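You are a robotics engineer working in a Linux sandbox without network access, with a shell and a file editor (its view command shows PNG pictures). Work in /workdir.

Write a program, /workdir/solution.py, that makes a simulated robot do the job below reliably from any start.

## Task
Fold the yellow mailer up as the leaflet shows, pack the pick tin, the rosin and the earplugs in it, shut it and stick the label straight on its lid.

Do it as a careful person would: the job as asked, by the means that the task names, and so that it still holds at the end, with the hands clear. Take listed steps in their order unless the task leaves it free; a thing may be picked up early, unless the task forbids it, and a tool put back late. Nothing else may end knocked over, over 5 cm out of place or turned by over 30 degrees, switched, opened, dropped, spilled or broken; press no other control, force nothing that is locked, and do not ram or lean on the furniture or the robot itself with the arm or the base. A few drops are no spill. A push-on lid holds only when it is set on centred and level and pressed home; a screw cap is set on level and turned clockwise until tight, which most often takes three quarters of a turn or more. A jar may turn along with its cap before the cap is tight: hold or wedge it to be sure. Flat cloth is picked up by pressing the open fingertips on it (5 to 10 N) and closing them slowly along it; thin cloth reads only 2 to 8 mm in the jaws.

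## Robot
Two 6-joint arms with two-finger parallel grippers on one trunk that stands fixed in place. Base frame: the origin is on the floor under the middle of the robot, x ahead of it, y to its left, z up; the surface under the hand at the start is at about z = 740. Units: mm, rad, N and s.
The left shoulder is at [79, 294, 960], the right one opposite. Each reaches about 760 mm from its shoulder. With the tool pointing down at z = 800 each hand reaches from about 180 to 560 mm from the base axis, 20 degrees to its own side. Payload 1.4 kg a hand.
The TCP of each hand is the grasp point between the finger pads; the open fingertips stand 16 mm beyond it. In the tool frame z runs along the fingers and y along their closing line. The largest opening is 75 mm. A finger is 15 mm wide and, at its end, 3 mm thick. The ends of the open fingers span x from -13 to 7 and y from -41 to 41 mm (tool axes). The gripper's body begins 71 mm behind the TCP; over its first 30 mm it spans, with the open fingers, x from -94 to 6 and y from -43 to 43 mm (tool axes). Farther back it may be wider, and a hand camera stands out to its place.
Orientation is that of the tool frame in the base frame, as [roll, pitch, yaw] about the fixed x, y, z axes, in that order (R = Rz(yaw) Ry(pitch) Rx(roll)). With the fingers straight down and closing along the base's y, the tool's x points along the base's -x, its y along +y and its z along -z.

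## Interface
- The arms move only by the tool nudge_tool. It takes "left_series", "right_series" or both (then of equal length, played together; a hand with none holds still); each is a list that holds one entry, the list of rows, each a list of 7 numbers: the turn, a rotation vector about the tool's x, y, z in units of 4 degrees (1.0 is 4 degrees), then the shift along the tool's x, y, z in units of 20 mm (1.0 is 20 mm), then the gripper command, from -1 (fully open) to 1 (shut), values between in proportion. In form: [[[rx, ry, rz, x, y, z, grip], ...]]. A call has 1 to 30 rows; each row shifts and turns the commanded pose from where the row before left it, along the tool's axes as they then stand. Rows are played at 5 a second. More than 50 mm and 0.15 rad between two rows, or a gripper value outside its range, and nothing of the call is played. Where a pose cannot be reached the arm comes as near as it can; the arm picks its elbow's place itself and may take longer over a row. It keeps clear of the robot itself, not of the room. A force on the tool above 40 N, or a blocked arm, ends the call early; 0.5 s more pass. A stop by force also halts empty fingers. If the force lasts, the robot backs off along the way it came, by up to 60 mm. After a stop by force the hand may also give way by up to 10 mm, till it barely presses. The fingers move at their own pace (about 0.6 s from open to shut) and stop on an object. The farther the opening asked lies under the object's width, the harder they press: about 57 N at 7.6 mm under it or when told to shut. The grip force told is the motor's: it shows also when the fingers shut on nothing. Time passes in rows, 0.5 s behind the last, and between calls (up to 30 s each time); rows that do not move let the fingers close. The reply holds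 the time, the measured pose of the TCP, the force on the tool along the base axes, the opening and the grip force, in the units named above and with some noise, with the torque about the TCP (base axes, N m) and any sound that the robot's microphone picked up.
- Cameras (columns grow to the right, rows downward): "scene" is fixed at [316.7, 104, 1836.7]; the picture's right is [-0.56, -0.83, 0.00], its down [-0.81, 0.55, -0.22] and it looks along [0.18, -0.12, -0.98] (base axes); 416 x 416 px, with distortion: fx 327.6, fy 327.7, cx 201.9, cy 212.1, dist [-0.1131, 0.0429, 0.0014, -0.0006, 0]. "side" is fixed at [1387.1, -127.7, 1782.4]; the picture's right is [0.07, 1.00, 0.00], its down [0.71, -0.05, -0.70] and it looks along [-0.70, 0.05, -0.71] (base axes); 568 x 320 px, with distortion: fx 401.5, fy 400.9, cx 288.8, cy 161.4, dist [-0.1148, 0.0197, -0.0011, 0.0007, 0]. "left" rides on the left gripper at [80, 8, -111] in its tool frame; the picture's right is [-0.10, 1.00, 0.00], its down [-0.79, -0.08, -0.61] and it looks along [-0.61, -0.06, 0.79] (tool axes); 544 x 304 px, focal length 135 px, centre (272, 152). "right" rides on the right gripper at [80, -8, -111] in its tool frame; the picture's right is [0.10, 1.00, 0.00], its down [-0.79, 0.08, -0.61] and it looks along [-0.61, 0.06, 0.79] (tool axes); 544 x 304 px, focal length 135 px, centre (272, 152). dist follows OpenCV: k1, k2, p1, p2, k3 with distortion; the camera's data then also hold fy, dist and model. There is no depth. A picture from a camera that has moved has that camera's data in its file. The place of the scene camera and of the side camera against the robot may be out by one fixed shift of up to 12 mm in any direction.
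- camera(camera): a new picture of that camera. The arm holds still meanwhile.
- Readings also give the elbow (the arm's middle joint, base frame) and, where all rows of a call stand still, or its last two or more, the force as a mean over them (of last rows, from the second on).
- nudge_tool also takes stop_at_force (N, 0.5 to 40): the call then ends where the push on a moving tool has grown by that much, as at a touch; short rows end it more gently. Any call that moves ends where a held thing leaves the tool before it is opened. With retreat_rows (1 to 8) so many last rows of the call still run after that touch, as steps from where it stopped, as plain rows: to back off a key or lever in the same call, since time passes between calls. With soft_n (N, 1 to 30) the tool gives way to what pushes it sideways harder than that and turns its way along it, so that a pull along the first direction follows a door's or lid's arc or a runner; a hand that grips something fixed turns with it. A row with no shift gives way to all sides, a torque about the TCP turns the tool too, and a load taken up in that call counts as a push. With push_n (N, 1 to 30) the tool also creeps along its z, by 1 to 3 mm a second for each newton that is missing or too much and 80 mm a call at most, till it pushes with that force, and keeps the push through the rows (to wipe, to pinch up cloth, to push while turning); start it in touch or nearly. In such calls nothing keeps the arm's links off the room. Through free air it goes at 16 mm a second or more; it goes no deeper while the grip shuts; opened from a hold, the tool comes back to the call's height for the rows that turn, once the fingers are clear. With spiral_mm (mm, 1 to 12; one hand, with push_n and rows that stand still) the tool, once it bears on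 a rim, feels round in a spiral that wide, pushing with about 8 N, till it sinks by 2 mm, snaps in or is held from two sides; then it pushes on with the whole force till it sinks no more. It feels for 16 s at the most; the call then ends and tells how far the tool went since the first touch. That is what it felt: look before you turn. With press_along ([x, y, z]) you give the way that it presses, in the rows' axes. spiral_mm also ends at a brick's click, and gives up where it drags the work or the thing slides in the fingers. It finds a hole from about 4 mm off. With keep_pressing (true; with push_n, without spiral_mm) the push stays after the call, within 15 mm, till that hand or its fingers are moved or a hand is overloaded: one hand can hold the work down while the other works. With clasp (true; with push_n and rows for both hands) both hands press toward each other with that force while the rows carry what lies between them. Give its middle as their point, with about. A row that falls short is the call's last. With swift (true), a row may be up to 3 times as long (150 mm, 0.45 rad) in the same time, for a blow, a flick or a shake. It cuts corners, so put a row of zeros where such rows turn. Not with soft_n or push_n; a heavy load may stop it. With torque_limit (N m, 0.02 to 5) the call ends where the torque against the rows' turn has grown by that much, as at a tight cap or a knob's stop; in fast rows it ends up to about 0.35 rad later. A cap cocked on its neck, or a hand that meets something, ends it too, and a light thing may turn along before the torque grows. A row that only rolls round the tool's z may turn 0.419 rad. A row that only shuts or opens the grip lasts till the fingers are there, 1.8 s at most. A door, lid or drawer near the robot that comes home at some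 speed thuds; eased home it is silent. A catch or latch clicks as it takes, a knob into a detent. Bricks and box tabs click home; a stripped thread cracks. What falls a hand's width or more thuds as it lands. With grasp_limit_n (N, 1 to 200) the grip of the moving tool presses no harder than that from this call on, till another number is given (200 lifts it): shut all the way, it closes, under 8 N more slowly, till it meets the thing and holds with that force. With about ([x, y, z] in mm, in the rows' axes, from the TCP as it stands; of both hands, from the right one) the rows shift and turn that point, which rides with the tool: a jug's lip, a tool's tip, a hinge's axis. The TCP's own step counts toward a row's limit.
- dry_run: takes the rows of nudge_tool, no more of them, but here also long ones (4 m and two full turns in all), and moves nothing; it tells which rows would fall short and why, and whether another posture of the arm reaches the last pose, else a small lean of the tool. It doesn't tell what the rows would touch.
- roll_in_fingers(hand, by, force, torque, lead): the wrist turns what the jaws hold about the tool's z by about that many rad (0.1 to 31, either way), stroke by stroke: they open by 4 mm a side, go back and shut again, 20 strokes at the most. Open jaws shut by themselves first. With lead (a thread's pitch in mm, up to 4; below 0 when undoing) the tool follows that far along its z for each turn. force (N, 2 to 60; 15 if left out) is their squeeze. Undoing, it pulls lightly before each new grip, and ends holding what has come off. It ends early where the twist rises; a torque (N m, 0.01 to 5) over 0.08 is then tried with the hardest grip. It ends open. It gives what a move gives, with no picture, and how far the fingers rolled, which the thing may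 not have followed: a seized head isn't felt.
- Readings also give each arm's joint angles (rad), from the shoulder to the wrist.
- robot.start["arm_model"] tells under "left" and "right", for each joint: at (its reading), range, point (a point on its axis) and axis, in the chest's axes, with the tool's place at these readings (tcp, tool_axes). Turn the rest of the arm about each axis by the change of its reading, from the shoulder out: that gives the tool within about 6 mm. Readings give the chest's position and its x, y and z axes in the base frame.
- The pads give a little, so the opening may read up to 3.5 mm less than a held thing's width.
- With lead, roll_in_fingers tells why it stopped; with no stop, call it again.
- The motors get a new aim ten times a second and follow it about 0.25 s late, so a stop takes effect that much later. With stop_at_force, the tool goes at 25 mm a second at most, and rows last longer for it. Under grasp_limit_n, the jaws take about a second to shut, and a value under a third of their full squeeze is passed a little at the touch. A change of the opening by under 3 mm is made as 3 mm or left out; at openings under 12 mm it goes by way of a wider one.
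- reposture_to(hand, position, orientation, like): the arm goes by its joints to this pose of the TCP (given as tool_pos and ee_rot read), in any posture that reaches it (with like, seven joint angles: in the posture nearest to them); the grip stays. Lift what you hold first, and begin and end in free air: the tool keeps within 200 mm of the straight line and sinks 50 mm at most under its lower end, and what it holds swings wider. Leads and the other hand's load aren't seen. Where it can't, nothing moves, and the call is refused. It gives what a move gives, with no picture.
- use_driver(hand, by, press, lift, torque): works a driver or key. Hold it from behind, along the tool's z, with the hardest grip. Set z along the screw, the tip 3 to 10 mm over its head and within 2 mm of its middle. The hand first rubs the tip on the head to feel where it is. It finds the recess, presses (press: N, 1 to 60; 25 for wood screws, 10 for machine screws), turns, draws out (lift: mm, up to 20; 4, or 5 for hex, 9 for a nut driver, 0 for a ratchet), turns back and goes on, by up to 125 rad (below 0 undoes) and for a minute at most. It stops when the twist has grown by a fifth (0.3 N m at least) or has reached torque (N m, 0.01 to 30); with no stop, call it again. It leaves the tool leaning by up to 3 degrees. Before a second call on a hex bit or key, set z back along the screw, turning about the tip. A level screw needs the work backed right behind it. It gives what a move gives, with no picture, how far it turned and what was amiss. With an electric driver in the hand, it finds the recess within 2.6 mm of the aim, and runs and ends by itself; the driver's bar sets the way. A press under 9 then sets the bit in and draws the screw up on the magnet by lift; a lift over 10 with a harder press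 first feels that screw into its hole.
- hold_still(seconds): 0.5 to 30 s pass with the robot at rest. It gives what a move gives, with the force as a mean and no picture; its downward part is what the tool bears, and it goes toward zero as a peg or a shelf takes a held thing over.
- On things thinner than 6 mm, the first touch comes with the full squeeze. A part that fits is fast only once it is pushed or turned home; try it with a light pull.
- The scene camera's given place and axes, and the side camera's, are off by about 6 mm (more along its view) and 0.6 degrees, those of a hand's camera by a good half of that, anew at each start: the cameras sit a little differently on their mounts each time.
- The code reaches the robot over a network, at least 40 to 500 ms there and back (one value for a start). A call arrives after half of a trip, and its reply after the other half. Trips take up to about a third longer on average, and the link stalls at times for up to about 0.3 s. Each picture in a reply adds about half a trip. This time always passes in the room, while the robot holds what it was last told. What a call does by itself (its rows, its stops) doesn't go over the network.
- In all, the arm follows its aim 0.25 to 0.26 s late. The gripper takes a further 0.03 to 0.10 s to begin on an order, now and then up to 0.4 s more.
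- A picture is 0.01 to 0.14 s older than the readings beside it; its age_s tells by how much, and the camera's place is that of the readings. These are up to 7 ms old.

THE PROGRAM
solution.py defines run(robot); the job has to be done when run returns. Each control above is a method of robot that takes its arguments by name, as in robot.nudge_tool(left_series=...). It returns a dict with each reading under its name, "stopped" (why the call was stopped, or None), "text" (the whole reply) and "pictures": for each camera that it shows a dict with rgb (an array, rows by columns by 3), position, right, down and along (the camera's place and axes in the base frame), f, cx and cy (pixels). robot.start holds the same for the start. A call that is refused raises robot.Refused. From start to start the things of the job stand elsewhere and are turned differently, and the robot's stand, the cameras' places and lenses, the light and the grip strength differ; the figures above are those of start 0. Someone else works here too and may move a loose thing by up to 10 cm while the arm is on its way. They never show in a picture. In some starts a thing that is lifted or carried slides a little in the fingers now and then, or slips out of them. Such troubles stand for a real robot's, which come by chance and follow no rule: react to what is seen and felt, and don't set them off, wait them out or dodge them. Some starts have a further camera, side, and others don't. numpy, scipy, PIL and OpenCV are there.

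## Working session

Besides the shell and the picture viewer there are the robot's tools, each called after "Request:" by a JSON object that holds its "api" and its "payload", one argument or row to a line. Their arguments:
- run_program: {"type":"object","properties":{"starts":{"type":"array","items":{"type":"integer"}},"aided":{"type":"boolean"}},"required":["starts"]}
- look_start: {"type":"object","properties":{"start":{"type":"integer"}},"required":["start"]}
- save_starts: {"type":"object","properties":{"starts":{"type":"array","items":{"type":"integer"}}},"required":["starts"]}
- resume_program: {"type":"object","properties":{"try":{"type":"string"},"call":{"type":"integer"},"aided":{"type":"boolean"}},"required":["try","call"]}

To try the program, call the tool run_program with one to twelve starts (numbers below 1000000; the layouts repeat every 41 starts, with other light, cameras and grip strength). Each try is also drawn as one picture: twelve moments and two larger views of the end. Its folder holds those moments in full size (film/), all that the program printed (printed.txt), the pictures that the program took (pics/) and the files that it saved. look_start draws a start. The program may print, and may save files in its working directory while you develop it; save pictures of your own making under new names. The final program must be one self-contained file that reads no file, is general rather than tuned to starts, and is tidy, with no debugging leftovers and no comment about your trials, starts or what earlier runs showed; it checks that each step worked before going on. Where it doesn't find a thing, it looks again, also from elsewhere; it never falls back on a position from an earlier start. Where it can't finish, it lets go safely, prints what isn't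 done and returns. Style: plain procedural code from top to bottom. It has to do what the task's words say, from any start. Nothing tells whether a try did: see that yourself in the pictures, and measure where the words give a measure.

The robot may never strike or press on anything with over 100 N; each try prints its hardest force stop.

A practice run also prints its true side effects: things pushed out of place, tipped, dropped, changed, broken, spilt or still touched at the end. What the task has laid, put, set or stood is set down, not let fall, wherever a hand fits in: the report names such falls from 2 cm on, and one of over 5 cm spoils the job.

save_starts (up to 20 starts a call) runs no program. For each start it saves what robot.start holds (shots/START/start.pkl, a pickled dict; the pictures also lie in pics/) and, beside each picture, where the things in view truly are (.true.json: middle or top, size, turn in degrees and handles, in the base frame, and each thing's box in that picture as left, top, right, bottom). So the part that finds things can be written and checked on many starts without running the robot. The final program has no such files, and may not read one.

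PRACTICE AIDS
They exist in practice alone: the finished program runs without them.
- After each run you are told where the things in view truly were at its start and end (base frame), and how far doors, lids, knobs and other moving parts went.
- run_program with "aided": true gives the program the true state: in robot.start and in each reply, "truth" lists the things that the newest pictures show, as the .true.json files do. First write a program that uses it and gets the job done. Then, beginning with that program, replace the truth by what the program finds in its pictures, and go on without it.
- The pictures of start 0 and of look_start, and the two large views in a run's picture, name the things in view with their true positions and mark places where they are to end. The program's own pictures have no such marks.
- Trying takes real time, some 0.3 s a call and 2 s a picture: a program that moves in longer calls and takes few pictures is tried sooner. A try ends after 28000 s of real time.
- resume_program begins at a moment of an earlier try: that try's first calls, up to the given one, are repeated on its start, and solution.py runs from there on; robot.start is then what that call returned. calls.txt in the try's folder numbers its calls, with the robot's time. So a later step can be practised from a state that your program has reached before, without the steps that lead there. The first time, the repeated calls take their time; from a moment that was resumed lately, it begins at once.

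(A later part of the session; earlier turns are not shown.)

```bash
cd /workdir; cat src/35_things.py src/38_observe.py src/30_survey.py src/70_label.py
```

```text
# ---------------------------------------------------------------- the things to pack and the label

ITEMS = {'rosin': (72, 44, 16), 'earplugs': (74, 46, 17), 'pick tin': (95, 57, 16)}
LABEL, FEEDER = (90, 64, 0), (124, 124, 76)
LABEL_HEIGHT = 75


def table_colour(view):
    x, y = np.meshgrid(np.arange(300, 600, 15), np.arange(-450, 450, 15))
    pixels = project(view, np.dstack([x, y, np.full(x.shape, TABLE)]))
    colours = np.dstack([sample(plane, pixels) for plane in np.moveaxis(view.rgb, 2, 0)]).reshape(-1, 3)
    grey = colours[colours.min(axis=1) > np.maximum(40, 0.65 * colours.max(axis=1))]
    return np.median(grey, axis=0) if len(grey) > 20 else vec(120, 115, 110)


def tint(view, name):
    """How much each pixel speaks for a thing's colour (1) or against it (-1). The label is bright on a dark feeder."""
    red, green, blue = np.moveaxis(view.rgb / table_colour(view), 2, 0)
    if name == 'label':
        return ((np.minimum(green, blue) - 0.8) / 0.3).clip(-1, 2.5)
    own, rest = {'pick tin': (red, green + np.abs(green - blue)), 'earplugs': (green, np.maximum(red, blue)),
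                 'rosin': (blue, np.maximum(red, green))}[name]
    return ((own - rest) / (own + 0.2) / 0.1 - 1).clip(-1, 1)


def corners_of(box):
    """The corners of a box's top."""
    signs = np.array([(1, 1, 1), (-1, 1, 1), (-1, -1, 1), (1, -1, 1)])
    return box.middle + signs * box.size / 2 @ rot_z(box.yaw).T


def fit_box(view, colour, box):
    """Fit a box's silhouette to the edges of its colour. Gives the fit and, for each of its four sides,
    the share of it that agrees."""
    def moved(change):
        return Box(box.middle + (*change[:2], 0), box.yaw + change[2], box.size)

    def edge_pixels(change, onward=0.0):
        corners, shares = corners_of(moved(change)), np.linspace(0.22, 0.78, 10)[:, None, None] + onward
        sides = np.roll(corners, -1, axis=0) - corners
        shown = (np.cross(sides, UP) * (view.place - corners)).sum(axis=1) > 0
        return project(view, (corners + shares * sides - np.outer(shown, UP) * box.size[2]).reshape(-1, 3))

    def residual(change):
        return (((edge_pixels(change) - pixels) * normals).sum(axis=1) + change[3]) * (strength > 0.4)

    change = np.zeros(4)
    for reach in (6, 4, 2.5, 2):
        pixels, steps = edge_pixels(change), np.arange(-reach - 1.5, reach + 1.6, 0.5)
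        normals = unit(edge_pixels(change, 0.01) - pixels)[:, ::-1] * (1, -1)
        normals *= np.sign(((pixels - pixels.mean(axis=0)) * normals).sum(axis=1))[:, None]
        amount = sample(colour, pixels[:, None] + normals[:, None] * (steps[:, None] + change[3]))
        shift, strength = peak(np.nan_to_num(amount[:, :-4] - amount[:, 4:]).clip(0), steps[2:-2], reach)
        pixels = pixels + normals * (shift[:, None] + change[3])
        change, _ = least_squares(residual, change, vec(10, 10, 10, 0.5), reach / 3, rounds=2)
    return moved(change), ((strength > 0.4) & (np.abs(residual(change)) < 1.2)).reshape(-1, 4).mean(axis=0)


def find_label(view):
    """Seek the label by the dark top of the feeder round it. Gives its box, or None, and whether that is exact."""
    def outlines(yaw):
        half = [(45, 32), (-15, 32), (-15, 58), (92, 58)]
        return [np.array(mirrored(half)) @ rot_z(yaw)[:2, :2].T]

    dark = ((0.65 - view.bright / table_colour(view)[:2].mean()) / 0.15).clip(-1, 1) * view.free
    votes = np.nan_to_num(top_view(view, dark, TABLE + LABEL_HEIGHT, 3))
    score, x, y, yaw = best_place(votes, 3, outlines, range(-90, 90, 4), 15)
    box, agree = fit_box(view, tint(view, 'label'), Box(vec(x, y, TABLE + LABEL_HEIGHT), yaw, LABEL))
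    return box if score > 0.35 else None, score > 0.45 and np.sort(agree)[1] > 0.65


def foreign(view, name):
    """The pixels that show card, an arm or another item than this."""
    mask = view.yellow | ~view.free | np.any([tint(view, other) > 0.8 for other in ITEMS if other != name], axis=0)
    return cv2.dilate(cv2.medianBlur(mask.astype(np.uint8), 5), np.ones((5, 5))) > 0


def sharp_edges(view, name):
    """How much each pixel speaks for the outline of a tin that lies on its lid and shows bare metal."""
    shade = np.log(cv2.GaussianBlur(view.bright, (0, 0), 0.8) + 20)
    edges = (cv2.morphologyEx(shade, cv2.MORPH_GRADIENT, np.ones((3, 3))) / 0.04 - 1).clip(0, 3)
    return np.where(foreign(view, name), 0, edges)


def find_thing(view, name, near, within, upturned=False):
    """Seek a thing within so far of a place on what it lies on. Gives its box, or None, and whether that is exact."""
    def outlines(yaw):
        corners = corners_of(Box(np.zeros(3), yaw, size + 6 * upturned))
        inner = corners_of(Box(np.zeros(3), yaw, size - 8))
        return [np.vstack([corners, corners[0], inner[0], inner[::-1]]) if upturned else corners]

    size = vec(*LABEL if name == 'label' else ITEMS[name])
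    colour, height = sharp_edges(view, name) if upturned else tint(view, name), near[2] + size[2]
    counts = top_view(view, colour * ((view.bright > 45) | (colour > 0) | (name == 'label')), height, 3)
    votes = np.nan_to_num(counts)
    if not upturned:
        votes = cv2.morphologyEx(votes.clip(-1, 1), cv2.MORPH_CLOSE, np.ones((6, 6)))
    rows, columns = np.indices(votes.shape)
    votes[np.hypot(3 * rows - near[0], 3 * columns - 700 - near[1]) > within + 60] = 0
    score, x, y, yaw = best_place(votes, 3, outlines, range(-90, 90, 6), 4 if upturned else 12)
    box, agree = fit_box(view, colour, Box(vec(x, y, height - size[2] / 2), yaw, size))
    return box._replace(yaw=wrap(box.yaw, 180)) if score > 0.5 else None, score > 0.58 and np.sort(agree)[1] > 0.65


def find_item(view, name, near, within):
    """Seek an item by its colour and, if it has fallen, also by its outline."""
    box, exact = find_thing(view, name, near, within)
    if not exact and name in S.fallen:
        upturned, sure = find_thing(view, name, near, min(within, 110), upturned=True)
        return (upturned, sure) if sure or not box else (box, exact)
    return box, exact


# ---------------------------------------------------------------- looking at the work

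LOOKOUTS = (0, 215, 160, -10, 20), (-60, 240, 190, -25, 5), (20, 260, 200, -15, 10)   # x, y, z, yaw, tilt

# Places to look down from; together they cover the table on either side of the mailer.
ITEM_SEARCH = [(380, 290), (260, 320), (520, 300), (400, 430), (400, 170), (280, 170), (560, 160)]
LABEL_SEARCH = [(380, -420), (380, -300), (330, -520), (480, -450)]


def lookout(hand, number=0):
    x, y, z, *angles = LOOKOUTS[number]
    point = vec(np.clip(S.mailer['x'], 345, 430) + x, S.mailer['y'] + SIDE[hand] * y, TABLE + z)
    return Way(point, hand_tool(hand, *angles))


def loose_creases():
    """The creases that have been bent and that no latched side wall holds."""
    held = ('front', 'back', *S.latched) if S.latched else ()
    return [name for name in CREASES if S.mailer[name] > 10 and name.split()[0] not in held and 'rim' not in name]


def observe(*changed):
    """Look at the mailer with both hands; changed names the creases that may be far from what is expected.
    As long as the views do not bear out what is made of them, look from elsewhere too."""
    S.views, best = [], (0, None)
    for number in range(len(LOOKOUTS)):
        for hand in HANDS:
            attempt('looking', lambda: travel(hand, lookout(hand, number), None if S.arm[hand].load else OPEN, rest=1))
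        S.views += [snap(hand) for hand in HANDS]
        snap('scene')
        mailer = track(S.views, S.mailer, list(dict.fromkeys([*changed, *loose_creases() * (number > 0)])))
        best = max(best, (agreement(S.views, mailer), mailer), key=lambda pair: pair[0])
        if best[0] > 0.6:
            break
    if best[0] < 0.4:
        raise GiveUp('the mailer is not to be seen as it should be')
    S.mailer = best[1]


def glance(hand, *changed):
    """Follow the mailer with one picture from a hand that waits beside it."""
    views = [snap(hand)]
    mailer = track(views, S.mailer, changed)
    if agreement(views, mailer) > 0.5:
        S.mailer.update({name: mailer[name] for name in ('x', 'y', 'yaw', *changed)})


def seek(name, places, floor=TABLE):
    """Find a thing, looking down from one of these places after the other and then from right above it."""
    def look_down(x, y, within):
        above = np.clip(x, 230, 520)
        rot = hand_tool(hand, 0, np.clip((above - 400) / 6, -15, 20))
        ways = [Way(vec(above, y + SIDE[hand] * aside, floor), rot, tip=TIP + (15, 0, 110))
                for aside in range(0, 161, 40)]
        view = look(hand, first_roomy(hand, ways))
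        return find_label(view) if name == 'label' else find_item(view, name, vec(x, y, floor), within)

    hand = 'right' if name == 'label' else 'left'
    for place in places:
        with contextlib.suppress(Mishap):
            box, exact = look_down(*place, 220)
            if box and (not exact or np.hypot(*(box.middle[:2] - place)) > 50):
                box, exact = look_down(*box.middle[:2], 60)
            if exact:
                return box
    raise GiveUp(f'no view shows the {name}')


def seek_item(name):
    known = [S.things.pop(name).middle[:2]] if name in S.things else []
    S.things[name] = seek(name, known + ITEM_SEARCH)
    return S.things[name]


def seek_label():
    known = [S.label.middle[:2]] if hasattr(S, 'label') else []
    S.label = seek('label', known + LABEL_SEARCH, TABLE + LABEL_HEIGHT)
    middle = S.label.middle + rot_z(S.label.yaw) @ (38, 0, -LABEL_HEIGHT / 2)
    S.things.update(feeder=Box(middle, S.label.yaw, FEEDER), label=S.label)


# ---------------------------------------------------------------- getting one's bearings

# Ways to hold a hand over the blank: yaw, tilt, roll, spin, and how far to its own side it looks.
STANCES = ((-30, 0, 0, 0, 0), (-20, 10, 0, 70, 0), (-20, 15, -30, 90, 60), (0, 10, -45, 0, -40),
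           (-40, 30, 0, -30, 0), (-30, 10, 0, -80, 0), (-30, -15, 0, 0, 100))


def hand_tool(hand, yaw=0, tilt=0, roll=0, spin=0):
    """The orientation for the left hand, or its mirror image for the right."""
    side = SIDE[hand]
    return tool(side * yaw, tilt, side * roll, side * spin)


def home(hand):
    return Way(vec(260, SIDE[hand] * 330, 960), hand_tool(hand, 0, 10))


def first_roomy(hand, ways, slack=SLACK):
    """The first of these ways in which the arm keeps well clear of everything."""
    for way in ways:
        posture = joints_for(hand, way, slack=slack)
        if posture is not None and room(hand, posture, ['unseen'])[0] > 15:
            return way
    raise Mishap(f'the {hand} hand has no room to look')


def look(hand, way):
    travel(hand, way, OPEN, rest=1)
    return snap(hand)


def look_round(hand, target):
    """Pictures of the target from all stances that the arm can take."""
    views = []
    for *angles, aside in STANCES:
        rot = hand_tool(hand, *angles)
        slope = -(rot @ GAZE)[2]
        distance = (TABLE + 95 - target[2] + (rot @ (EYE - TIP))[2]) / slope
        point, tip = target + UP * slope * max(0, distance - 330), EYE + min(distance, 330) * GAZE
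        ways = [Way(point + (0, SIDE[hand] * (aside + nearer), 0), rot, tip=tip) for nearer in (0, 50, 100, 150)]
        with contextlib.suppress(Mishap):
            views.append(look(hand, first_roomy(hand, ways, slack=1)))
    travel(hand, home(hand))
    return views


def survey():
    """Find the blank and learn from it how far each arm is from where it reads."""
    for number in range(4):
        with contextlib.suppress(Mishap):
            for hand in HANDS:
                travel(hand, home(hand))
            views = [snap('scene')] * (number > 0)
            for hand in HANDS:
                views.append(look(hand, Way(vec(330, SIDE[hand] * (170 - 30 * number), 960), hand_tool(hand, -25))))
                travel(hand, home(hand))
            score, mailer = find_blank(views)
            if score < 0.45:
                continue
            target = on_panel('bottom', 30, 0, mailer=mailer)
            mailer, agree = fit_arms([view for hand in HANDS for view in look_round(hand, target)], mailer)
            if agree > 0.85:
                S.mailer = mailer
                return
    raise GiveUp('the flat mailer was not found')


# ---------------------------------------------------------------- the label

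LABEL_PLACE = (0, -20)      # its middle in the mailer's frame


def label_tool(yaw):
    return tool(yaw, 40, 0, 90)


def peel_label():
    """Lift the end that stands out over the feeder with the lower finger, pinch it and draw the label off."""
    def on_label(x, y=0, z=0):
        return S.label.middle + rot_z(S.label.yaw) @ (x, y, z)

    def under(angle, jaws=42, back=0):
        return Way(on_label(-15 - back - 30 * cos(angle), 0, 30 * sin(angle)), label_tool(S.label.yaw),
                   tip=vec(0, -jaws / 2, -2), jaws=jaws)

    for _ in range(3):
        seek_label()
        travel('right', backed_off(under(-12, back=14), 45), 42, rest=1)
        seen, _ = find_label(snap('right'))
        if seen and np.linalg.norm(seen.middle - S.label.middle) < 12:
            break
    move('right', under(-12, back=14), step=8, rest=1)
    settle('right')
    move('right', *map(under, range(-12, 51, 6)), step=4, rest=1)
    settle('right')
    move('right', *[under(50, jaws) for jaws in (35, 28, 22, 16, 10, 5, 0)], rest=4)
    grip = S.arm['right'].source = under(50, 0)
    move('right', *[grip._replace(point=grip.point + rot_z(S.label.yaw) @ (ahead, 0, up))
                    for ahead, up in ((2, 12), (10, 30), (22, 50), (24, 90))], step=4, rest=1)
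    view = snap('right')
    pixels = project(view, np.array([on_label(x, y) for x in (0, 15, 30) for y in (-20, 0, 20)]))
    if np.median(np.nan_to_num(sample(tint(view, 'label'), pixels), nan=-1)) > 0:
        raise Mishap('the label is still on its feeder')
    del S.things['label']
    S.arm['right'].load = [(x, 0, z, 16) for x in (-18, 18) for z in (30, 55, 80)]


def lay_label():
    """Set the label's far end on the lid, lay the rest down behind it and slip the fingers off."""
    def laying(back, height, jaws=SHUT):
        point = spot(LABEL_PLACE[0] + LABEL[0] / 2 - back, LABEL_PLACE[1], TOP + height)
        return Way(point, label_tool(S.mailer['yaw']), tip=vec(0, -jaws / 2, 26), jaws=jaws)

    travel('right', laying(38, 90))
    move('right', laying(38, 60), step=8, rest=1)
    settle('right')
    snap('left')
    move('right', laying(38, 46), laying(55, 27), laying(60, 12), laying(63, 1), step=4, rest=2)
    snap('left')
    S.arm['right'].load = []
    hold('left', spot(28, -8, TOP), facing('left', -75, 42), 12)
    move('right', *[laying(63, 1, jaws) for jaws in (8, 16, 24)], rest=2)
    move('right', laying(73, -1, 24), laying(98, -2, 24), laying(123, 1, 24), step=4, rest=1)
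    travel('right', lookout('right'))
    let_go('left')


def rub_label():
    for x in (30, 0, -30):
        hold('left', spot(LABEL_PLACE[0] + x, LABEL_PLACE[1], TOP), facing('left', -75, 30), 10)
        let_go('left')
    S.rubbed = True


def stick_label():
    if not S.arm['right'].load:
        put_at(380, -30, 26, within=(20, 7))
        peel_label()
    lay_label()


def label_on_lid():
    place = spot(*LABEL_PLACE, TOP)
    return not S.arm['right'].load and any(find_thing(view, 'label', place, 25)[0] for view in S.views)
```

```bash
cd /workdir; cat src/40_fold.py
```

```text
# ---------------------------------------------------------------- holding and sliding

def spot(x, y, z=0):
    """The place in the room of a point in the mailer's frame."""
    return vec(S.mailer['x'], S.mailer['y'], TABLE) + along(x, y, z)


def along(x, y, z=0):
    """A direction of the mailer's frame in the room."""
    return rot_z(S.mailer['yaw']) @ (x, y, z)


def facing(hand, *angles):
    """A hand's orientation in the mailer's frame."""
    return rot_z(S.mailer['yaw']) @ hand_tool(hand, *angles)


def lowest_corner(rot, y=0):
    """The corner of the fingertips that touches first from above."""
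    return TIP + (-5 * np.clip(rot[2, 0] / 0.1, -1, 1), y, 0)


def backed_off(way, by):
    return Way(way.point - by * way.rot[:, 2], way.rot, tip=way.tip)


def raised(way, by, down=0):
    return way._replace(point=way.point + by * UP, force=way.force - down * UP)


def together(ways, step=30, rest=0):
    play({hand: plan(hand, ways[hand], step) for hand in ways}, rest)


def press(ways, force, jaws):
    """Come down with these hands and keep pressing."""
    for hand, way in ways.items():
        travel(hand, raised(way, 35), jaws)
        S.arm[hand].holding = way
    together({hand: [raised(way, 10)] for hand, way in ways.items()}, step=20)
    together({hand: [raised(way, 0, min(3, force)), raised(way, 0, force)] for hand, way in ways.items()},
             step=4, rest=1)


def hold(hand, point, rot, force, jaws=SHUT):
    press({hand: Way(point, rot, tip=lowest_corner(rot))}, force, jaws)


def lean(hand, force):
    """Change the force of a hand that holds the mailer down."""
    move(hand, S.arm[hand].holding._replace(force=force), step=4, rest=1)


def let_go(*hands):
    ways = {hand: S.arm[hand].holding for hand in hands}
    ways = {hand: way._replace(point=where(hand, way.tip).point * (1, 1, 0) + way.point * UP)
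            for hand, way in ways.items()}
    together({hand: [way] for hand, way in ways.items()}, rest=1)
    together({hand: [raised(way, 10), raised(way, 35)] for hand, way in ways.items()})
    for hand in hands:
        S.arm[hand].holding = None


def withdraw():
    """Draw both hands back from whatever they were doing; one that carries nothing opens a little first."""
    for hand in sorted(HANDS, key=lambda hand: S.arm[hand].holding is not None):
        take_over(hand)
        S.arm[hand].holding = None
        with contextlib.suppress(Mishap):
            if not S.arm[hand].load:
                set_jaws(hand, min(OPEN, opening(hand) + 14), grasp_limit_n=200)
        for margin in (15, 8, 3):
            with contextlib.suppress(Mishap):
                if room(hand, S.arm[hand].goal)[0] < margin:
                    move(hand, raised(backed_off(where(hand), 35), 20), step=10)


def attempt(what, step):
    try:
        step()
    except Mishap as trouble:
        print(f'{what}: {trouble}')
        withdraw()


def achieve(what, is_done, step, *creases, tries=4, needed=True):
    """Take a step, look at these creases, and take it again until it is seen to have worked."""
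    for _ in range(tries):
        if is_done():
            return
        attempt(what, step)
        observe(*creases)
    if needed and not is_done():
        raise GiveUp(what)


def mailer_pose():
    return vec(*(S.mailer[name] for name in ('x', 'y', 'yaw')))


def slide(points, *poses, force=9, roll=-10):
    """Slide the mailer through these poses under the fingertips of both hands; a hand that lags pushes harder."""
    def fingertip(hand):
        return Way(spot(*points[hand]), rot_z(S.mailer['yaw'] - middle) @ hand_tool(hand, 0, 0, roll))

    middle, push, extra = (S.mailer['yaw'] + poses[-1][2]) / 2, {}, dict.fromkeys(HANDS, np.zeros(3))
    press({hand: fingertip(hand) for hand in HANDS}, force, SHUT)
    height = {hand: (where(hand).point - fingertip(hand).point)[2] + 0.4 * force for hand in HANDS}
    path = [place for start, end in zip([mailer_pose(), *poses], poses)
            for place in np.linspace(start, end, 2 + int(np.linalg.norm((end - start) * (1, 1, 4)) / 16))[1:]]
    for number, place in enumerate(path + path[-1:] * 4):
        S.mailer.update(zip(('x', 'y', 'yaw'), place))
        for hand in HANDS:
            before, S.arm[hand].holding = S.arm[hand].holding, raised(fingertip(hand), height[hand])
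            if number < len(path):
                push[hand] = force * (0.33 * unit((S.arm[hand].holding.point - before.point) * (1, 1, 0)) - UP)
        together({hand: [S.arm[hand].holding._replace(force=push[hand] + extra[hand])] for hand in HANDS}, step=8)
        miss = {hand: (spot(*points[hand]) - where(hand).point) * (1, 1, 0) for hand in HANDS}
        if number >= len(path) - 1 and max(map(np.linalg.norm, miss.values())) < 3.5:
            break
        extra = {hand: limited(extra[hand] + miss[hand] / 9, 0.55 * force) for hand in HANDS}
    let_go(*HANDS)


def handy_points(*poses):
    """A point of the flat blank for each hand, such that both stay apart and within easy reach in these poses."""
    points = [*itertools.product((-35, 0, 35), range(-225, 226, 30), [CARD]),
              *itertools.product((-105, 95, 160), (-70, 0, 70), [CARD])]
    paths = np.array([[rot_z(yaw) @ point + (x, y, TABLE) for x, y, yaw in poses] for point in points])
    cramped = 3 * (270 - paths[..., 0]).clip(0) + 5 * (90 - box_distance(paths, S.things['feeder'])).clip(0)
    left, right = ((np.linalg.norm(paths - (60, side * 300, TABLE), axis=-1).clip(380) + cramped).max(axis=1)
                   for side in SIDE.values())
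    apart = (paths[:, None, :, 1] - paths[None, :, :, 1]).min(axis=-1)
    cost = np.maximum.outer(left, right) + 0.1 * np.add.outer(left, right) + 5 * (220 - apart).clip(0) + 0.02 * apart
    return {hand: points[index] for hand, index in zip(HANDS, np.unravel_index(cost.argmin(), cost.shape))}


def palm_on_wall(hand, down=0, height=80, cock=0):
    """The gripper's body on top of a side wall that stands between its fingers."""
    return Way(spot(-44, SIDE[hand] * (100 + 0.3 * cock), height - 62), facing(hand, 0, 40, cock), -down * UP,
               vec(6, 0, -71) - 62 * facing(hand, 0, 40)[2])


def straddle(hand):
    """Come down over a standing side wall with the jaws open."""
    travel(hand, palm_on_wall(hand, height=170), 40)
    move(hand, palm_on_wall(hand, height=90), step=12, rest=1)


def drag(hand, target):
    """Move the open box by a finished side wall."""
    straddle(hand)
    set_jaws(hand, SHUT)
    S.mailer.update(zip(('x', 'y', 'yaw'), target))
    move(hand, palm_on_wall(hand, height=91), step=8, rest=1)
    settle(hand, 3)
    set_jaws(hand, 40)
    move(hand, palm_on_wall(hand, height=170), step=15)


def short_stroke(target):
    """The next poses of the flat blank, first sideways and then round; short, as the fingertips creep over the card."""
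    aside = mailer_pose() + (0, np.clip(target[1] - S.mailer['y'], -110, 110), 0)
    left = 130 - abs(aside[1] - S.mailer['y'])
    return [aside] if left < 60 else [aside, aside + limited((target - aside) * (1, 1, 4), left) / (1, 1, 4)]


def shift_mailer(target):
    """Move the mailer in the way that suits how far it is folded."""
    if S.mailer['lid'] > 80:
        slide({hand: (0, SIDE[hand] * 78, HEIGHT) for hand in HANDS}, target, force=6, roll=-24)
    elif S.latched:
        drag(S.latched[0], target)
    elif S.mailer['back'] > 15:
        slide({hand: (0, SIDE[hand] * (225 if S.mailer[hand + ' inner'] < 8 else 140), CARD) for hand in HANDS}, target)
    else:
        poses = short_stroke(target)
        slide(handy_points(mailer_pose(), *poses), *poses)


def put_at(x, y, yaw, within=(14, 4.5)):
    """Bring the mailer to this place, unless a half-folded side wall or lid leaves no hold for that."""
    for _ in range(6):
        if np.hypot(*(mailer_pose()[:2] - (x, y))) < within[0] and abs(S.mailer['yaw'] - yaw) < within[1]:
            return
        if 25 < S.mailer['lid'] < 80 or not S.latched and max(S.mailer[hand + ' outer'] for hand in HANDS) > 15:
            return
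        attempt('moving the mailer', lambda: shift_mailer(vec(x, y, yaw)))
        observe()


# ---------------------------------------------------------------- front and back wall

def on_arc(name, x, y, angle):
    """With a crease at this angle: a point of its panel, the way out from the crease and the way it folds."""
    rot, shift = unfold({**S.mailer, name: angle})[name]
    return shift + rot @ (x, y, 0), rot @ (*PANELS[name].outward, 0), rot[:, 2]


def pry(hand, name, x, y, to, tilt=0):
    """Raise a flat panel by its edge. The pad of the outer finger first lifts it a little by friction,
    then takes it again further up the pad and bends it over."""
    def at_edge(angle, push, bend=0.0, tilt=0, depth=0, gap=0):
        rot = facing(hand, 0, tilt, -10)
        point, outward, normal = on_arc(name, x, y, angle)
        tip = lowest_corner(rot, SIDE[hand] * 25) + depth * rot[2]
        return Way(point - CARD / 2 * normal + gap * outward + floor * UP, rot, bend * normal - push * outward, tip)

    def slipped(angle):
        way = at_edge(angle, 0)
        return np.linalg.norm(way.point - where(hand, way.tip).point) > 32

    floor, flat = 0, S.mailer[name] < 12
    travel(hand, raised(at_edge(0, 0, gap=8 if flat else 20, tilt=0 if flat else tilt), 40 if flat else 70), 50)
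    lean(OTHER[hand], along(0, SIDE[hand] * 4.5, -21))
    for firm in (4, 6, 8) if flat else ():
        move(hand, raised(at_edge(0, 0, gap=7), 9), step=20, rest=1)
        settle(hand, 3)
        move(hand, raised(at_edge(0, 0, gap=6), 1, down=firm), step=2, rest=1)
        floor = where(hand, at_edge(0, 0).tip).point[2] - TABLE + 1
        for _ in range(5):
            move(hand, raised(at_edge(0, 3), 0, down=1.5), step=2, rest=1)
            if felt(hand)[2] < 7:
                break
            floor += 0.7
        move(hand, raised(at_edge(0, 9), 0, down=3), step=3, rest=1)
        if not slipped(0):
            move(hand, *[at_edge(angle, 9, 1.4) for angle in range(4, 45, 4)], step=10, rest=3)
        lifted = not slipped(44)
        move(hand, *[at_edge(36, 6, 0.7)] * lifted, at_edge(28, 3), at_edge(24, 0, gap=12), step=8)
        if lifted:
            break
    move(hand, at_edge(10, 0, gap=14, tilt=tilt), raised(at_edge(0, 0, gap=10, tilt=tilt), 3), step=8, rest=1)
    move(hand, raised(at_edge(0, 6, tilt=tilt), 3), step=4, rest=1)
    move(hand, *[at_edge(angle, np.interp(angle, (45, 80), (6, 1)), 1.4, tilt, np.interp(angle, (45, 80), (7, 14)))
                 for angle in range(12, to + 1, 4)], step=10, rest=6)
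    lean(OTHER[hand], -18 * UP)
    move(hand, *[at_edge(angle, 0, 0, tilt, 14) for angle in range(to - 10, 49, -10)],
         at_edge(50, 0, tilt=tilt, gap=25), step=15)
    S.mailer[name] = 45


# Which hand raises a wall by its ear, where and how askew it pinches, and the ear's angle on the way.
STROKE = (0, 30, 60, 90, 120, 146)
RAISING = {'back': ('left', (108, 124, 0), 23, (42, 38, 27, 8, -10, -15)),
           'front': ('right', (-113, -128, 0), 31, (40, 37, 30, 6, -17, -24))}


def ear_grip(wall, angle, down=0, bend=None):
    """The grip on a wall's ear when the wall stands at this angle."""
    hand, point, askew, bends = RAISING[wall]
    ear = f'{hand} {wall} ear'
    rot, shift = unfold({**S.mailer, wall: angle, ear: np.interp(angle, STROKE, bends) if bend is None else bend})[ear]
    return Way(shift + rot @ point, rot @ rot_z(-askew) @ hand_tool(hand, roll=-90), -down * UP)


def pinch(hand, grip, jaws, approach=50):
    """Go along the fingers to this grip and shut them on the card."""
    travel(hand, backed_off(grip, approach), jaws)
    move(hand, backed_off(grip, approach - 12), step=6, rest=1)
    settle(hand)
    move(hand, grip, step=7, rest=1)
    set_jaws(hand, SHUT, rest=5)
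    if opening(hand) < 1.2:
        raise Mishap('the fingers missed the card')


def raise_wall(wall):
    """Pry up an ear of the wall, pinch it and bend the wall far over by it, so that it stays upright."""
    hand, point, _, _ = RAISING[wall]
    ear, other = f'{hand} {wall} ear', OTHER[hand]
    if wall == 'back':
        put_at(S.work[0], S.work[1], 12 + 0.1 * (S.work[0] - 345) + 0.07 * S.work[1])
    else:
        put_at(400 - 0.22 * S.work[1], S.work[1], 17 + 0.1 * S.work[1])
    if S.mailer[wall] < 20 and S.mailer[ear] < 28:
        hold(other, spot(15 * np.sign(point[0]), SIDE[other] * 5, CARD), facing(other, -70, 35), 18, OPEN)
        pry(hand, ear, 95 * np.sign(point[0]), SIDE[hand] * 155, 88)
        let_go(other)
        observe(ear)
        if S.mailer[ear] < 28:
            raise Mishap('the ear stayed flat')
    start = max(S.mailer[wall], 0)
    pinch(hand, ear_grip(wall, start, bend=S.mailer[ear]), 26)
    move(hand, *[ear_grip(wall, angle, 3) for angle in np.linspace(start, STROKE[-1], 38)], step=10, rest=1)
    if opening(hand) < 1.2:
        raise Mishap('the ear slipped out')
    wait(12)
    move(hand, *[ear_grip(wall, angle, 3) for angle in range(STROKE[-1], 89, -4)], step=10, rest=1)
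    set_jaws(hand, 20)
    S.mailer.update({wall: 84, ear: 5})
    move(hand, backed_off(ear_grip(wall, 90), 45), step=15)


# ---------------------------------------------------------------- ears

# For the ears of each wall: where the fingertips push, and the hand's angles at 0 and at 145 degrees.
TUCKING = {'back': (82, (-9, 8, -60), (15, 20, -60)), 'front': (-72, (-80, 45, 30), (-84, 50, 0))}


def bend_over(hand, name, behind, top, run_up=22):
    """Push a flap far over with the shut fingers and keep it there until its crease has given."""
    start = S.mailer[name]
    travel(hand, backed_off(behind(start - run_up), 45), SHUT)
    move(hand, backed_off(behind(start - run_up), 33), step=6, rest=1)
    settle(hand, 4)
    move(hand, behind(start - run_up), step=12, rest=1)
    move(hand, *[behind(angle, 1.5) for angle in np.linspace(start, top, int((top - start) / 8) + 2)], step=10, rest=2)
    wait(10)
    move(hand, *map(behind, range(top - 10, 64, -12)), backed_off(behind(66), 50), step=15)
    S.mailer[name] = 88


def hold_bottom(hand, force=18):
    x, roll = (14, 12) if hand == 'left' else (-5, 0)
    hold(hand, spot(x, SIDE[hand] * (22 if S.latched else 38), CARD), facing(hand, -90, 30, roll), force)


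def fold_ear(hand, wall):
    def behind(angle, force=0):
        x, first, last = TUCKING[wall]
        point, _, normal = on_arc(ear, x, SIDE[hand] * 143, angle)
        rot = facing(hand, *(vec(*first) + (vec(*last) - first) * np.clip(angle / 145, 0, 1)))
        return Way(point - 6 * normal, rot, force * normal)

    ear = f'{hand} {wall} ear'
    put_at(388 - 0.2 * S.work[1] if wall == 'back' else 400 + 0.12 * S.work[1], S.work[1], -1, within=(18, 4))
    hold_bottom(OTHER[hand])
    bend_over(hand, ear, behind, 148)
    let_go(OTHER[hand])


def straighten(wall):
    """Push a leaning wall upright again."""
    def behind(angle, force=0):
        x, y, angles = {'back': (95, 88, (-6, 4, -64)), 'front': (-117, 70, (-80, 35, 32))}[wall]
        point, _, normal = on_arc(wall, x, y, angle)
        return Way(point - 6 * normal, facing('left', *angles), force * normal)

    if wall == 'front':
        put_at(408, S.work[1], 0, within=(12, 5))
    start = S.mailer[wall]
    hold_bottom('right')
    travel('left', backed_off(behind(start - 18), 35), SHUT)
    move('left', behind(start - 18), *[behind(angle, 1.3) for angle in np.linspace(start, 93, 5)], step=10, rest=2)
    move('left', behind(66), backed_off(behind(66), 80), step=12)
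    S.mailer[wall] = 84
    let_go('right')


# ---------------------------------------------------------------- side walls

def inner_grip(hand, outer, inner, force=0):
    """The grip on an inner wall when it and the outer wall stand at these angles."""
    rot, shift = unfold({**S.mailer, hand + ' outer': outer, hand + ' rim': 0, hand + ' inner': inner})[hand + ' inner']
    return Way(shift + rot @ (-30, SIDE[hand] * 230, 0), rot @ hand_tool(hand, 0, 15, -90),
               force * on_arc(hand + ' outer', 0, 0, outer)[2])


def astride(hand, outer, depth=28, slant=58, jaws=54, push=1.7):
    """Jaws round the fold of a side wall, the outer fingertip on the outer wall at depth under the fold."""
    point, _, normal = on_arc(hand + ' outer', 15, SIDE[hand] * (184 - depth), outer)
    return Way(point - CARD / 2 * normal, facing(hand, 0, 40, -slant), push * normal,
               TIP + (0, SIDE[hand] * jaws / 2, 0), jaws)


def inner_angle(hand):
    return S.mailer[hand + ' rim'] + S.mailer[hand + ' inner']


def lift_side(hand):
    """Pinch the inner wall and stand the outer wall up by it."""
    outer, inner = max(S.mailer[hand + ' outer'], 0), inner_angle(hand)
    pinch(hand, inner_grip(hand, outer, inner), 40)
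    move(hand, *[inner_grip(hand, *angles, min(1.5, angles[0] / 10))
                 for angles in np.linspace((outer, inner), (90, 12), 19)], step=10, rest=2)
    wait(8)
    move(hand, *[inner_grip(hand, *angles) for angles in np.linspace((85, 20), (55, 32), 7)], step=10)
    set_jaws(hand, 30)
    S.mailer.update({hand + ' outer': 48, hand + ' inner': 40})
    move(hand, backed_off(inner_grip(hand, 55, 32), 45), step=15)


def roll_side(hand):
    """Push the outer wall upright and close the jaws round the fold, so that the inner wall rolls in."""
    outer, inner = S.mailer[hand + ' outer'], hand + ' inner'
    start = backed_off(astride(hand, outer), 80)
    point, _, normal = on_arc(inner, 0, SIDE[hand] * 220, S.mailer[inner])
    beyond = (start.point - start.rot @ (0, SIDE[hand] * 54, 0) - point) @ normal    # of the upper fingertip
    travel(hand, start._replace(point=start.point - max(0, beyond + 28) * normal), 54)
    move(hand, astride(hand, outer, push=0), step=10, rest=2)
    move(hand, *[astride(hand, angle) for angle in np.linspace(outer, 90, 8)], step=10, rest=2)
    keys = (28, 58, 54), (34, 40, 50), (42, 15, 46), (52, 0, 34), (58, 0, 27)
    for first, last in zip(keys, keys[1:]):
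        move(hand, *[astride(hand, 90, *values) for values in between(first, last, parts=4)], step=10, rest=1)
        if abs(lag(hand) @ along(0, 1)) > 16:
            raise Mishap('the inner wall does not roll in')
    S.mailer.update({f'{hand} {name}': 90 for name in ('outer', 'rim', 'inner')})


def latch(hand):
    """Press the inner wall's tabs into their slots. A tight grip would keep the wall from sinking, so the
    loose jaws are cocked a little more before each press, until the tabs are over the slots and click."""
    clicks = S.clicks
    for cock in (0, 4, 6, 8, 10) * 4 + (0,):
        with contextlib.suppress(Mishap):
            if cock == 0:
                move(hand, palm_on_wall(hand, height=84), palm_on_wall(hand, 8), jaws=24, step=5, rest=2)
                set_jaws(hand, SHUT)
                set_jaws(hand, 14)
            else:
                move(hand, palm_on_wall(hand, 3, cock=cock), step=4, rest=2)
                if S.clicks == clicks:
                    move(hand, palm_on_wall(hand, 25, cock=cock), step=4, rest=2)
        if S.clicks > clicks:
            with contextlib.suppress(Mishap):
                move(hand, palm_on_wall(hand, 8), palm_on_wall(hand, 24), jaws=20, step=4, rest=2)
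            break
    move(hand, palm_on_wall(hand, height=82), step=6, rest=1)
    set_jaws(hand, 26 if S.clicks > clicks else 60, rest=2)
    if S.clicks == clicks:
        S.mailer = bent({**S.mailer, hand + ' outer': 51}, hand + ' inner', 113)
    move(hand, palm_on_wall(hand, height=175), step=15)


def fold_side(hand):
    """Take a side wall one stage on: pry up its inner wall, stand it up, or roll it in."""
    put_at(400, S.work[1], 0.03 * S.work[1], within=(25, 7))
    if S.mailer[hand + ' outer'] > 72:
        hold_bottom(OTHER[hand], 12)
        straddle(hand)
        latch(hand)
    elif S.mailer[hand + ' outer'] > 28:
        hold_bottom(OTHER[hand], 12)
        roll_side(hand)
        latch(hand)
    elif inner_angle(hand) > 32:
        hold_bottom(OTHER[hand], 12)
        lift_side(hand)
    else:
        hold_bottom(OTHER[hand])
        pry(hand, hand + ' inner', -10, SIDE[hand] * 257, 112, tilt=28)
    let_go(OTHER[hand])
```

```bash
cd /workdir; cat lid2.py; cat dev_solution.py; cat dev2.py; cat res.py; cat tr.py; cat ends.py; cat fk.sh; cat ed.py; ls runs | tail -30
```

```text
import sys; runs=sys.argv[1:]; sys.argv=['x']
exec(open('/workdir/dev2.py').read())
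for d in sum((sorted(glob.glob(f'runs/{r}*')) for r in runs),[]):
    try: T,S.arm=pickle.load(open(d+'/trace.pkl','rb'))
    except Exception: continue
    E=[e for e in T if 'shut_lid' in e['st'] and ('hand_tuck' not in e['st'])]
    if not E: continue
    x0=E[0]['m']['x']; out=[]
    for e in E:
        m=e['m']; w=e['st'].split('shut_lid:')[-1]; out.append(f"{'F' if 'fold_tuck' in w else 'S' if 'swing' in w else 'L' if 'leave' in w else 'P'}{m['lid']:.0f}/{m['tuck']:.0f}/{m['x']-x0:.0f}")
    m=E[0]['m']; print(d[5:],f"W{m['left wing']:.0f},{m['right wing']:.0f} R{m['left rim']:.0f},{m['right rim']:.0f} dx{E[0]['model']['x']-m['x']:.0f} o{E[len(E)//2]['left']['o']:.0f}",*[k for k,_ in itertools.groupby(out)])
exec(open('/workdir/dev2.py').read())
run=full(cheat=False)
exec(open('/workdir/lib.py').read())
import traceback,os,copy
D=SimpleNamespace(trace=[],n=0,log=[],truth={},t0=time.time(),tag='',off=None,stage=0,cheat=True,k=0)
SHORT=lambda t:t.replace('yellow mailer ','')
class Wrap:
    def __init__(s,r): s._r=r; s.start=r.start; s.Refused=r.Refused
    def __getattr__(s,k):
        f=getattr(s._r,k)
        def g(**a):
            r=f(**a); D.n+=1
            for t in r.get('truth') or []: D.truth[SHORT(t['name'])]=dict(t,n=D.n)
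            if k=='camera':
                D.log.append(dict(n=D.n,cam=a['camera'],pic=r['pictures'][a['camera']],reading={x:y for x,y in S.reading.items() if x not in('pictures','truth','text')},truth=copy.deepcopy(D.truth),arm=copy.deepcopy(S.arm),mailer=dict(getattr(S,'mailer',{})),things=dict(S.things),tag=D.tag,by=sys._getframe(2).f_code.co_name,off=D.off))
            elif k!='dry_run':
                try: D.trace.append(dict(n=D.n,t=r['time'],st=stack(),m=true_mailer() if D.off else None,fresh=[SHORT(t['name']) for t in r.get('truth') or []],tilt=D.truth.get('yellow mailer',{}).get('tilt'),z=D.truth.get('yellow mailer',{}).get('centre',[0,0,0])[2],model=dict(getattr(S,'mailer',{})),things={x:D.truth[x] for x in (*ITEMS,'label') if x in D.truth},
                    **{h:dict(q=np.array(r[h+'_joint angles'])[JOINTS]+S.arm[h].offset,goal=S.arm[h].goal,want=S.arm[h].force,f=r.get(h+'_mean force',r[h+'_contact_force']),o=r[h+'_opening'],g=r[h+'_grip_force']) for h in HANDS}))
                except Exception as e: P('trace',repr(e))
                odd=[l[:150] for l in r['text'].split('\n') if l and not l.startswith(('left_','right_','time','chest','stops so','stopped in','left joints','right joints','truth'))]
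                if odd or (r['stopped'] and 'held thing' not in r['stopped']): P('  !',D.n,stack(),(r['stopped'] or '')[:90],odd)
            return r
        return g
def stack():
    return '>'.join(f'{f.name}:{f.lineno}' for f in traceback.extract_stack() if '/src/' in f.filename and f.filename.split('/')[-1][:2] not in('10','90') and f.name not in('achieve',))
def P(*a):
    print(*[np.round(x,1).tolist() if isinstance(x,(np.ndarray,float)) else x for x in a],file=D.f); D.f.flush()
def mark(name):
    pickle.dump(({k:v for k,v in S.__dict__.items() if k!='robot'},D.n,D.truth,D.off,D.stage),open(f'mark_{D.n}.pkl','wb')); P(f'== {D.n} t{S.reading["time"]:.0f} r{time.time()-D.t0:.0f}',name)
def tname(k):
    if k in('front','back'): return k+' wall'
    if k in('lid','tuck'): return k.replace('tuck','tuck flap')
    return k.replace('outer','outer wall').replace('inner','inner wall').replace('rim','wall top').replace('wing','lid wing')
def to_cal(p,off=None):
    c0,c1,a=off or D.off; p=vec(*p); return np.r_[c1+(rot_z(a)@np.r_[p[:2]-c0,0])[:2],p[2:]]
def true_mailer(truth=None,off=None,base=None):
    truth=truth or D.truth; m=dict(base or S.mailer)
    for k in CREASES:
        v=truth.get(tname(k),{}).get('now')
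        if v is not None: m[k]=v
    t=truth['yellow mailer']; c,yaw=vec(*t['centre']),t['yaw']+90; l=truth.get('lid')
    if l and l.get('n',0)>t.get('n',0) and l['now']>60:
        a=l['axis']; yaw=np.degrees(np.arctan2(a[0],-a[1])); c=vec(*l['pivot'])-rot_z(yaw)@(59+74*cos(m['back']),0,0)
    p=to_cal(c,off); m.update(x=p[0],y=p[1],yaw=wrap(yaw+(off or D.off)[2])); return m
AB=lambda k:''.join(w[0] for w in k.split()).upper() if ' ' in k else k
def state(m,ks=None): return f"({m['x']:.0f},{m['y']:.0f},{m['yaw']:.1f}) "+' '.join(f'{AB(k)}{m[k]:.0f}' for k in (ks or CREASES) if ks or abs(m[k])>6)
def thing_error(name,box):
    t=D.truth.get(name)
    return '' if not t else f"{name} {np.round(box.middle[:2]).tolist()} yaw {box.yaw:.0f} err {np.round(box.middle[:2]-to_cal(t['centre'])[:2],1).tolist()} {wrap(box.yaw-t['yaw']-D.off[2]-90*(name=='label'),180):.1f}"
_survey,_observe,_achieve,_seek,_put_at,_agreement,_lies=survey,observe,achieve,seek,put_at,agreement,lies_in_box
def agreement(v,m): D.q=getattr(D,'q',[])+[round(_agreement(v,m),2)]; return D.q[-1]
def lies_in_box(name):
    r=_lies(name)
    if not D.off or name not in D.truth: return r
    m=true_mailer(); p=rot_z(-m['yaw'])@(to_cal(D.truth[name]['centre'])-(m['x'],m['y'],TABLE)); t=abs(p[0])<40 and abs(p[1])<80 and p[2]<50
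    if t or r: P('   in box',name,p,'tilt',D.truth[name].get('tilt'),'seen',r)
    return t if D.cheat else r
def survey():
    _survey(); t=D.truth.get('yellow mailer')
    if t: D.off=(vec(*t['centre'][:2]),mailer_pose()[:2],wrap(S.mailer['yaw']-t['yaw']-90)); P('cal',mailer_pose(),'off',D.off[1]-D.off[0],D.off[2])
    mark('surveyed')
def observe(*ks):
    expected=dict(S.mailer); D.tag=','.join(ks); D.q=[]; r=None
    try: _observe(*ks)
    except GiveUp:
        if not(D.cheat and D.off): raise
    D.tag=''
    if D.off:
        m=true_mailer(base=expected); bad=' '.join(f'{AB(k)}{S.mailer[k]-m[k]:+.0f}' for k in m if abs(S.mailer[k]-m[k])>(2.5 if k in'xy' else 1.5 if k=='yaw' else 6))
        P('   T',state(m),'tilt%s'%D.truth['yellow mailer'].get('tilt') if D.truth['yellow mailer'].get('tilt') else '','|',*D.q,bad)
        if D.cheat: S.mailer=m
    else: P('   V',state(S.mailer),*D.q)
    return r
def seek(name,*a):
    b=_seek(name,*a)
    if D.off and (name=='label' or D.stage>0 or name not in D.__dict__): P('   saw',thing_error(name,b)); D.__dict__[name]=1
    return b
def achieve(what,is_done,step,*a,**k):
    def marked(): mark(what); step()
    return _achieve(what,is_done,marked,*a,**k)
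def print(*a,file=None,_p=print,**k):
    if file is None and hasattr(D,'f'): _p('  MSG',*a,file=D.f); D.f.flush()
    _p(*a,file=file,**k)
def where_things():
    m=true_mailer(); out=[]
    for k in (*ITEMS,'label'):
        t=D.truth.get(k)
        if t: out.append(f"{k} {np.round(rot_z(-m['yaw'])@(to_cal(t['centre'])-(m['x'],m['y'],TABLE))).tolist()} yaw {wrap(t['yaw']+D.off[2]+90*(k=='label')-m['yaw'],180):.1f} tilt {t.get('tilt')}")
    P('   '+'; '.join(out))
def full(res=None,cheat=True,upto=99,then=None):
    def run(robot):
        D.f=open('out.txt','w'); D.cheat=cheat
        if res:
            for r,c in res:
                z=pickle.load(open(f'/workdir/runs/{r}/mark_{c}.pkl','rb'))
                if abs(z[0]['reading']['time']-robot.start['time'])<3 and np.allclose(z[0]['reading']['left_joint angles'],robot.start['left_joint angles'],atol=.01): break
            else: raise Exception('no mark')
            st,D.n,D.truth,D.off,D.stage=z; S.rubbed=False; S.__dict__.update(st); S.fallen=set(getattr(S,'fallen',())); [a.__dict__.setdefault('astray',True) for a in S.arm.values()]; S.robot=Wrap(robot); P('resumed',r,c)
        else:
            begin(Wrap(robot))
            for t in robot.start.get('truth') or []: D.truth[SHORT(t['name'])]=dict(t,n=0)
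        try:
            if then: then()
            else:
                for D.stage in range(D.stage,min(upto,len(STEPS))):
                    if D.stage: mark('stage '+STEPS[D.stage].__name__)
                    STEPS[D.stage]()
                    if D.off and D.stage>=4: where_things()
        except Exception as e: P('FAILED',repr(e),'>'.join(f'{f.name}:{f.lineno}' for f in traceback.extract_tb(e.__traceback__)[1:])); put_back()
        finally:
            pickle.dump(D.log,open('log.pkl','wb')); pickle.dump((D.trace,S.arm),open('trace.pkl','wb')); P('end call',D.n,'t',round(S.reading['time']),'real',round(time.time()-D.t0),'cpu',round(time.process_time()))
    return run
def load_mark(run,call):
    st,D.n,D.truth,D.off,D.stage=pickle.load(open(rundir(run)+f'/mark_{call}.pkl','rb')); S.__dict__.update(st)
def gaps(h,q):
    c,r=balls_at(h,q); c=c[0]; o,ro=balls_at(OTHER[h],S.arm[OTHER[h]].goal); g={'arm':(cdist(c,o[0])-ro).min(1)-r,'card':card_distance(c,S.mailer)-r,'table':c[:,2]-TABLE-r}
    g.update({k:box_distance(c,b)-r for k,b in S.things.items()}); return {k:(round(v.min()),int(v.argmin()),np.round(c[v.argmin()]).tolist()) for k,v in g.items() if v.min()<30}
"""res.py run: one line per start"""
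exec(open('/workdir/dev2.py').read())
for d in sorted(glob.glob(f'/workdir/runs/{sys.argv[1]}_*')):
    T,S.arm=pickle.load(open(d+'/trace.pkl','rb')); m=T[-1]['m']; L=open(d+'/out.txt').read().split('\n')
    if not m: print(d.split('start')[-1],'no truth',[l[:170] for l in L if 'FAILED' in l]); continue
    bad=[f'{AB(k)}{m[k]:.0f}' for k in CREASES if abs(m[k]-90)>(3 if k.split()[-1] not in('rim','inner','wing') else 14)]
    lid=[e['m']['lid'] for e in T if 'label' in e['st'] or 'press_lid' in e['st']]
    lab=[l for l in L if '; label' in l]
    print(d.split('start')[-1],f"lid{m['lid']:.0f}(min {min(lid or [0]):.0f})",*bad,f"maxtuck{max(e['m']['tuck'] for e in T if e['m']):.0f}",lab[-1].split('; ')[-1] if lab else '',[l[:170] for l in L if 'FAILED' in l],[l[6:70] for l in L if 'MSG' in l])
"""tr.py run a b [creases]: per-call trace (tip in the true mailer's frame, miss to goal, force)"""
exec(open('/workdir/dev2.py').read())
T,S.arm=pickle.load(open(rundir(sys.argv[1])+'/trace.pkl','rb')); a,b=map(int,sys.argv[2:4]); prev=None
I=lambda v:','.join(str(int(round(x))) for x in v)
for e in T:
    if a<=e['n']<=b:
        m=e['m']; R=rot_z(-m['yaw']); o=vec(m['x'],m['y'],TABLE); out=[str(e['n']),'>'.join(e['st'].split('>')[1:3] or [e['st']])[:30].ljust(30),f"({m['x']:.0f},{m['y']:.0f},{m['yaw']:.0f})"+(f"t{e['tilt']}" if e['tilt'] else '')+(f"z{e['z']-741:.0f}" if e['z']>742 else '')]
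        out+=[f'{AB(k)}{m[k]:.0f}' for k in CREASES if (abs(m[k]-prev['m'][k])>1.5 if prev else abs(m[k])>3)]
        for h in HANDS:
            d=e[h]
            if prev is None or np.abs(d['q']-prev[h]['q']).max()>.002 or abs(d['o']-prev[h]['o'])>1:
                t,r,_=forward(h,d['q']); g,gr,_=forward(h,d['goal']); p=t+r@TIP
                out.append(f"| {h[0]} {I(R@(p-o))} e{I(R@(p-g-gr@TIP))} r{np.degrees(np.linalg.norm(to_vector(r@gr.T))):.0f} F{I(-R@d['f'])} o{d['o']:.0f}")
        print(*out,file=sys.stdout); prev=e
"""ends.py run: end views of all starts of a run"""
import sys,glob,cv2,numpy as np
T=[]
for d in sorted(glob.glob(f'/workdir/runs/{sys.argv[1]}_*')):
    im=cv2.imread(d+'/film.png'); a=im[400:600,960:1280]; b=im[400:600,640:960]
    def crop(x):
        cols=np.where(x[30:].sum((0,2))>0)[0]; x=x[:,cols.min():cols.max()+1]; return cv2.resize(x,(400,400),interpolation=cv2.INTER_CUBIC)
    t=crop(a); t=(255*(t/255)**.75).astype('u1'); cv2.putText(t,d.split('start')[-1],(5,390),0,.9,(0,255,255),2); T.append(t)
while len(T)%4: T.append(T[0]*0)
cv2.imwrite('/workdir/v/m.png',np.vstack([np.hstack(T[i:i+4]) for i in range(0,len(T),4)]))
#!/bin/bash
# fk.sh "2 3" "8 9": offline job on two cores
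(LIM=${LIM:--3} python fake2.py $1 > a.txt 2>&1 &  LIM=${LIM:--3} python fake2.py $2 > b.txt 2>&1; wait); cat a.txt b.txt | tr -d '\000' | grep -av "^ *$" | sed "s/attempt>//g; s/'[lr] raise_wall>pry[a-z>]* arm': -9,\? \?//g; s/'l [a-z_>]* forearm-card': -[0-9]*,\? \?//g; s/'//g; s/real [0-9]* cpu [0-9]*//" | cut -c1-330 | uniq
def sub(f,a,b,n=1):
    f=f if '.' in f else __import__('glob').glob(f'/workdir/src/{f}*')[0]
    s=open(f).read(); assert s.count(a)>=1,(f,a); open(f,'w').write(s.replace(a,b) if n==0 else s.replace(a,b,n))
def put(f,name,new):
    """replace top-level function name by new text"""
    import re
    f=f if '.' in f else __import__('glob').glob(f'/workdir/src/{f}*')[0]
    s=open(f).read(); m=re.search(r'^def '+name+r'\(.*?(?=^\S|\Z)',s,re.S|re.M); assert m,name
    tail=m[0][len(m[0].rstrip('\n')):]
    open(f,'w').write(s[:m.start()]+(new.strip('\n')+tail if new else '')+s[m.end():])
100_start144
100_start145
100_start146
100_start147
100_start148
100_start149
100_start150
100_start152
100_start153
100_start155
101_start128
101_start133
101_start142
101_start144
101_start145
101_start148
101_start158
101_start160
102_start156
102_start157
102_start159
102_start161
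102_start164
102_start165
102_start166
102_start167
102_start168
102_start169
102_start170
102_start185
```

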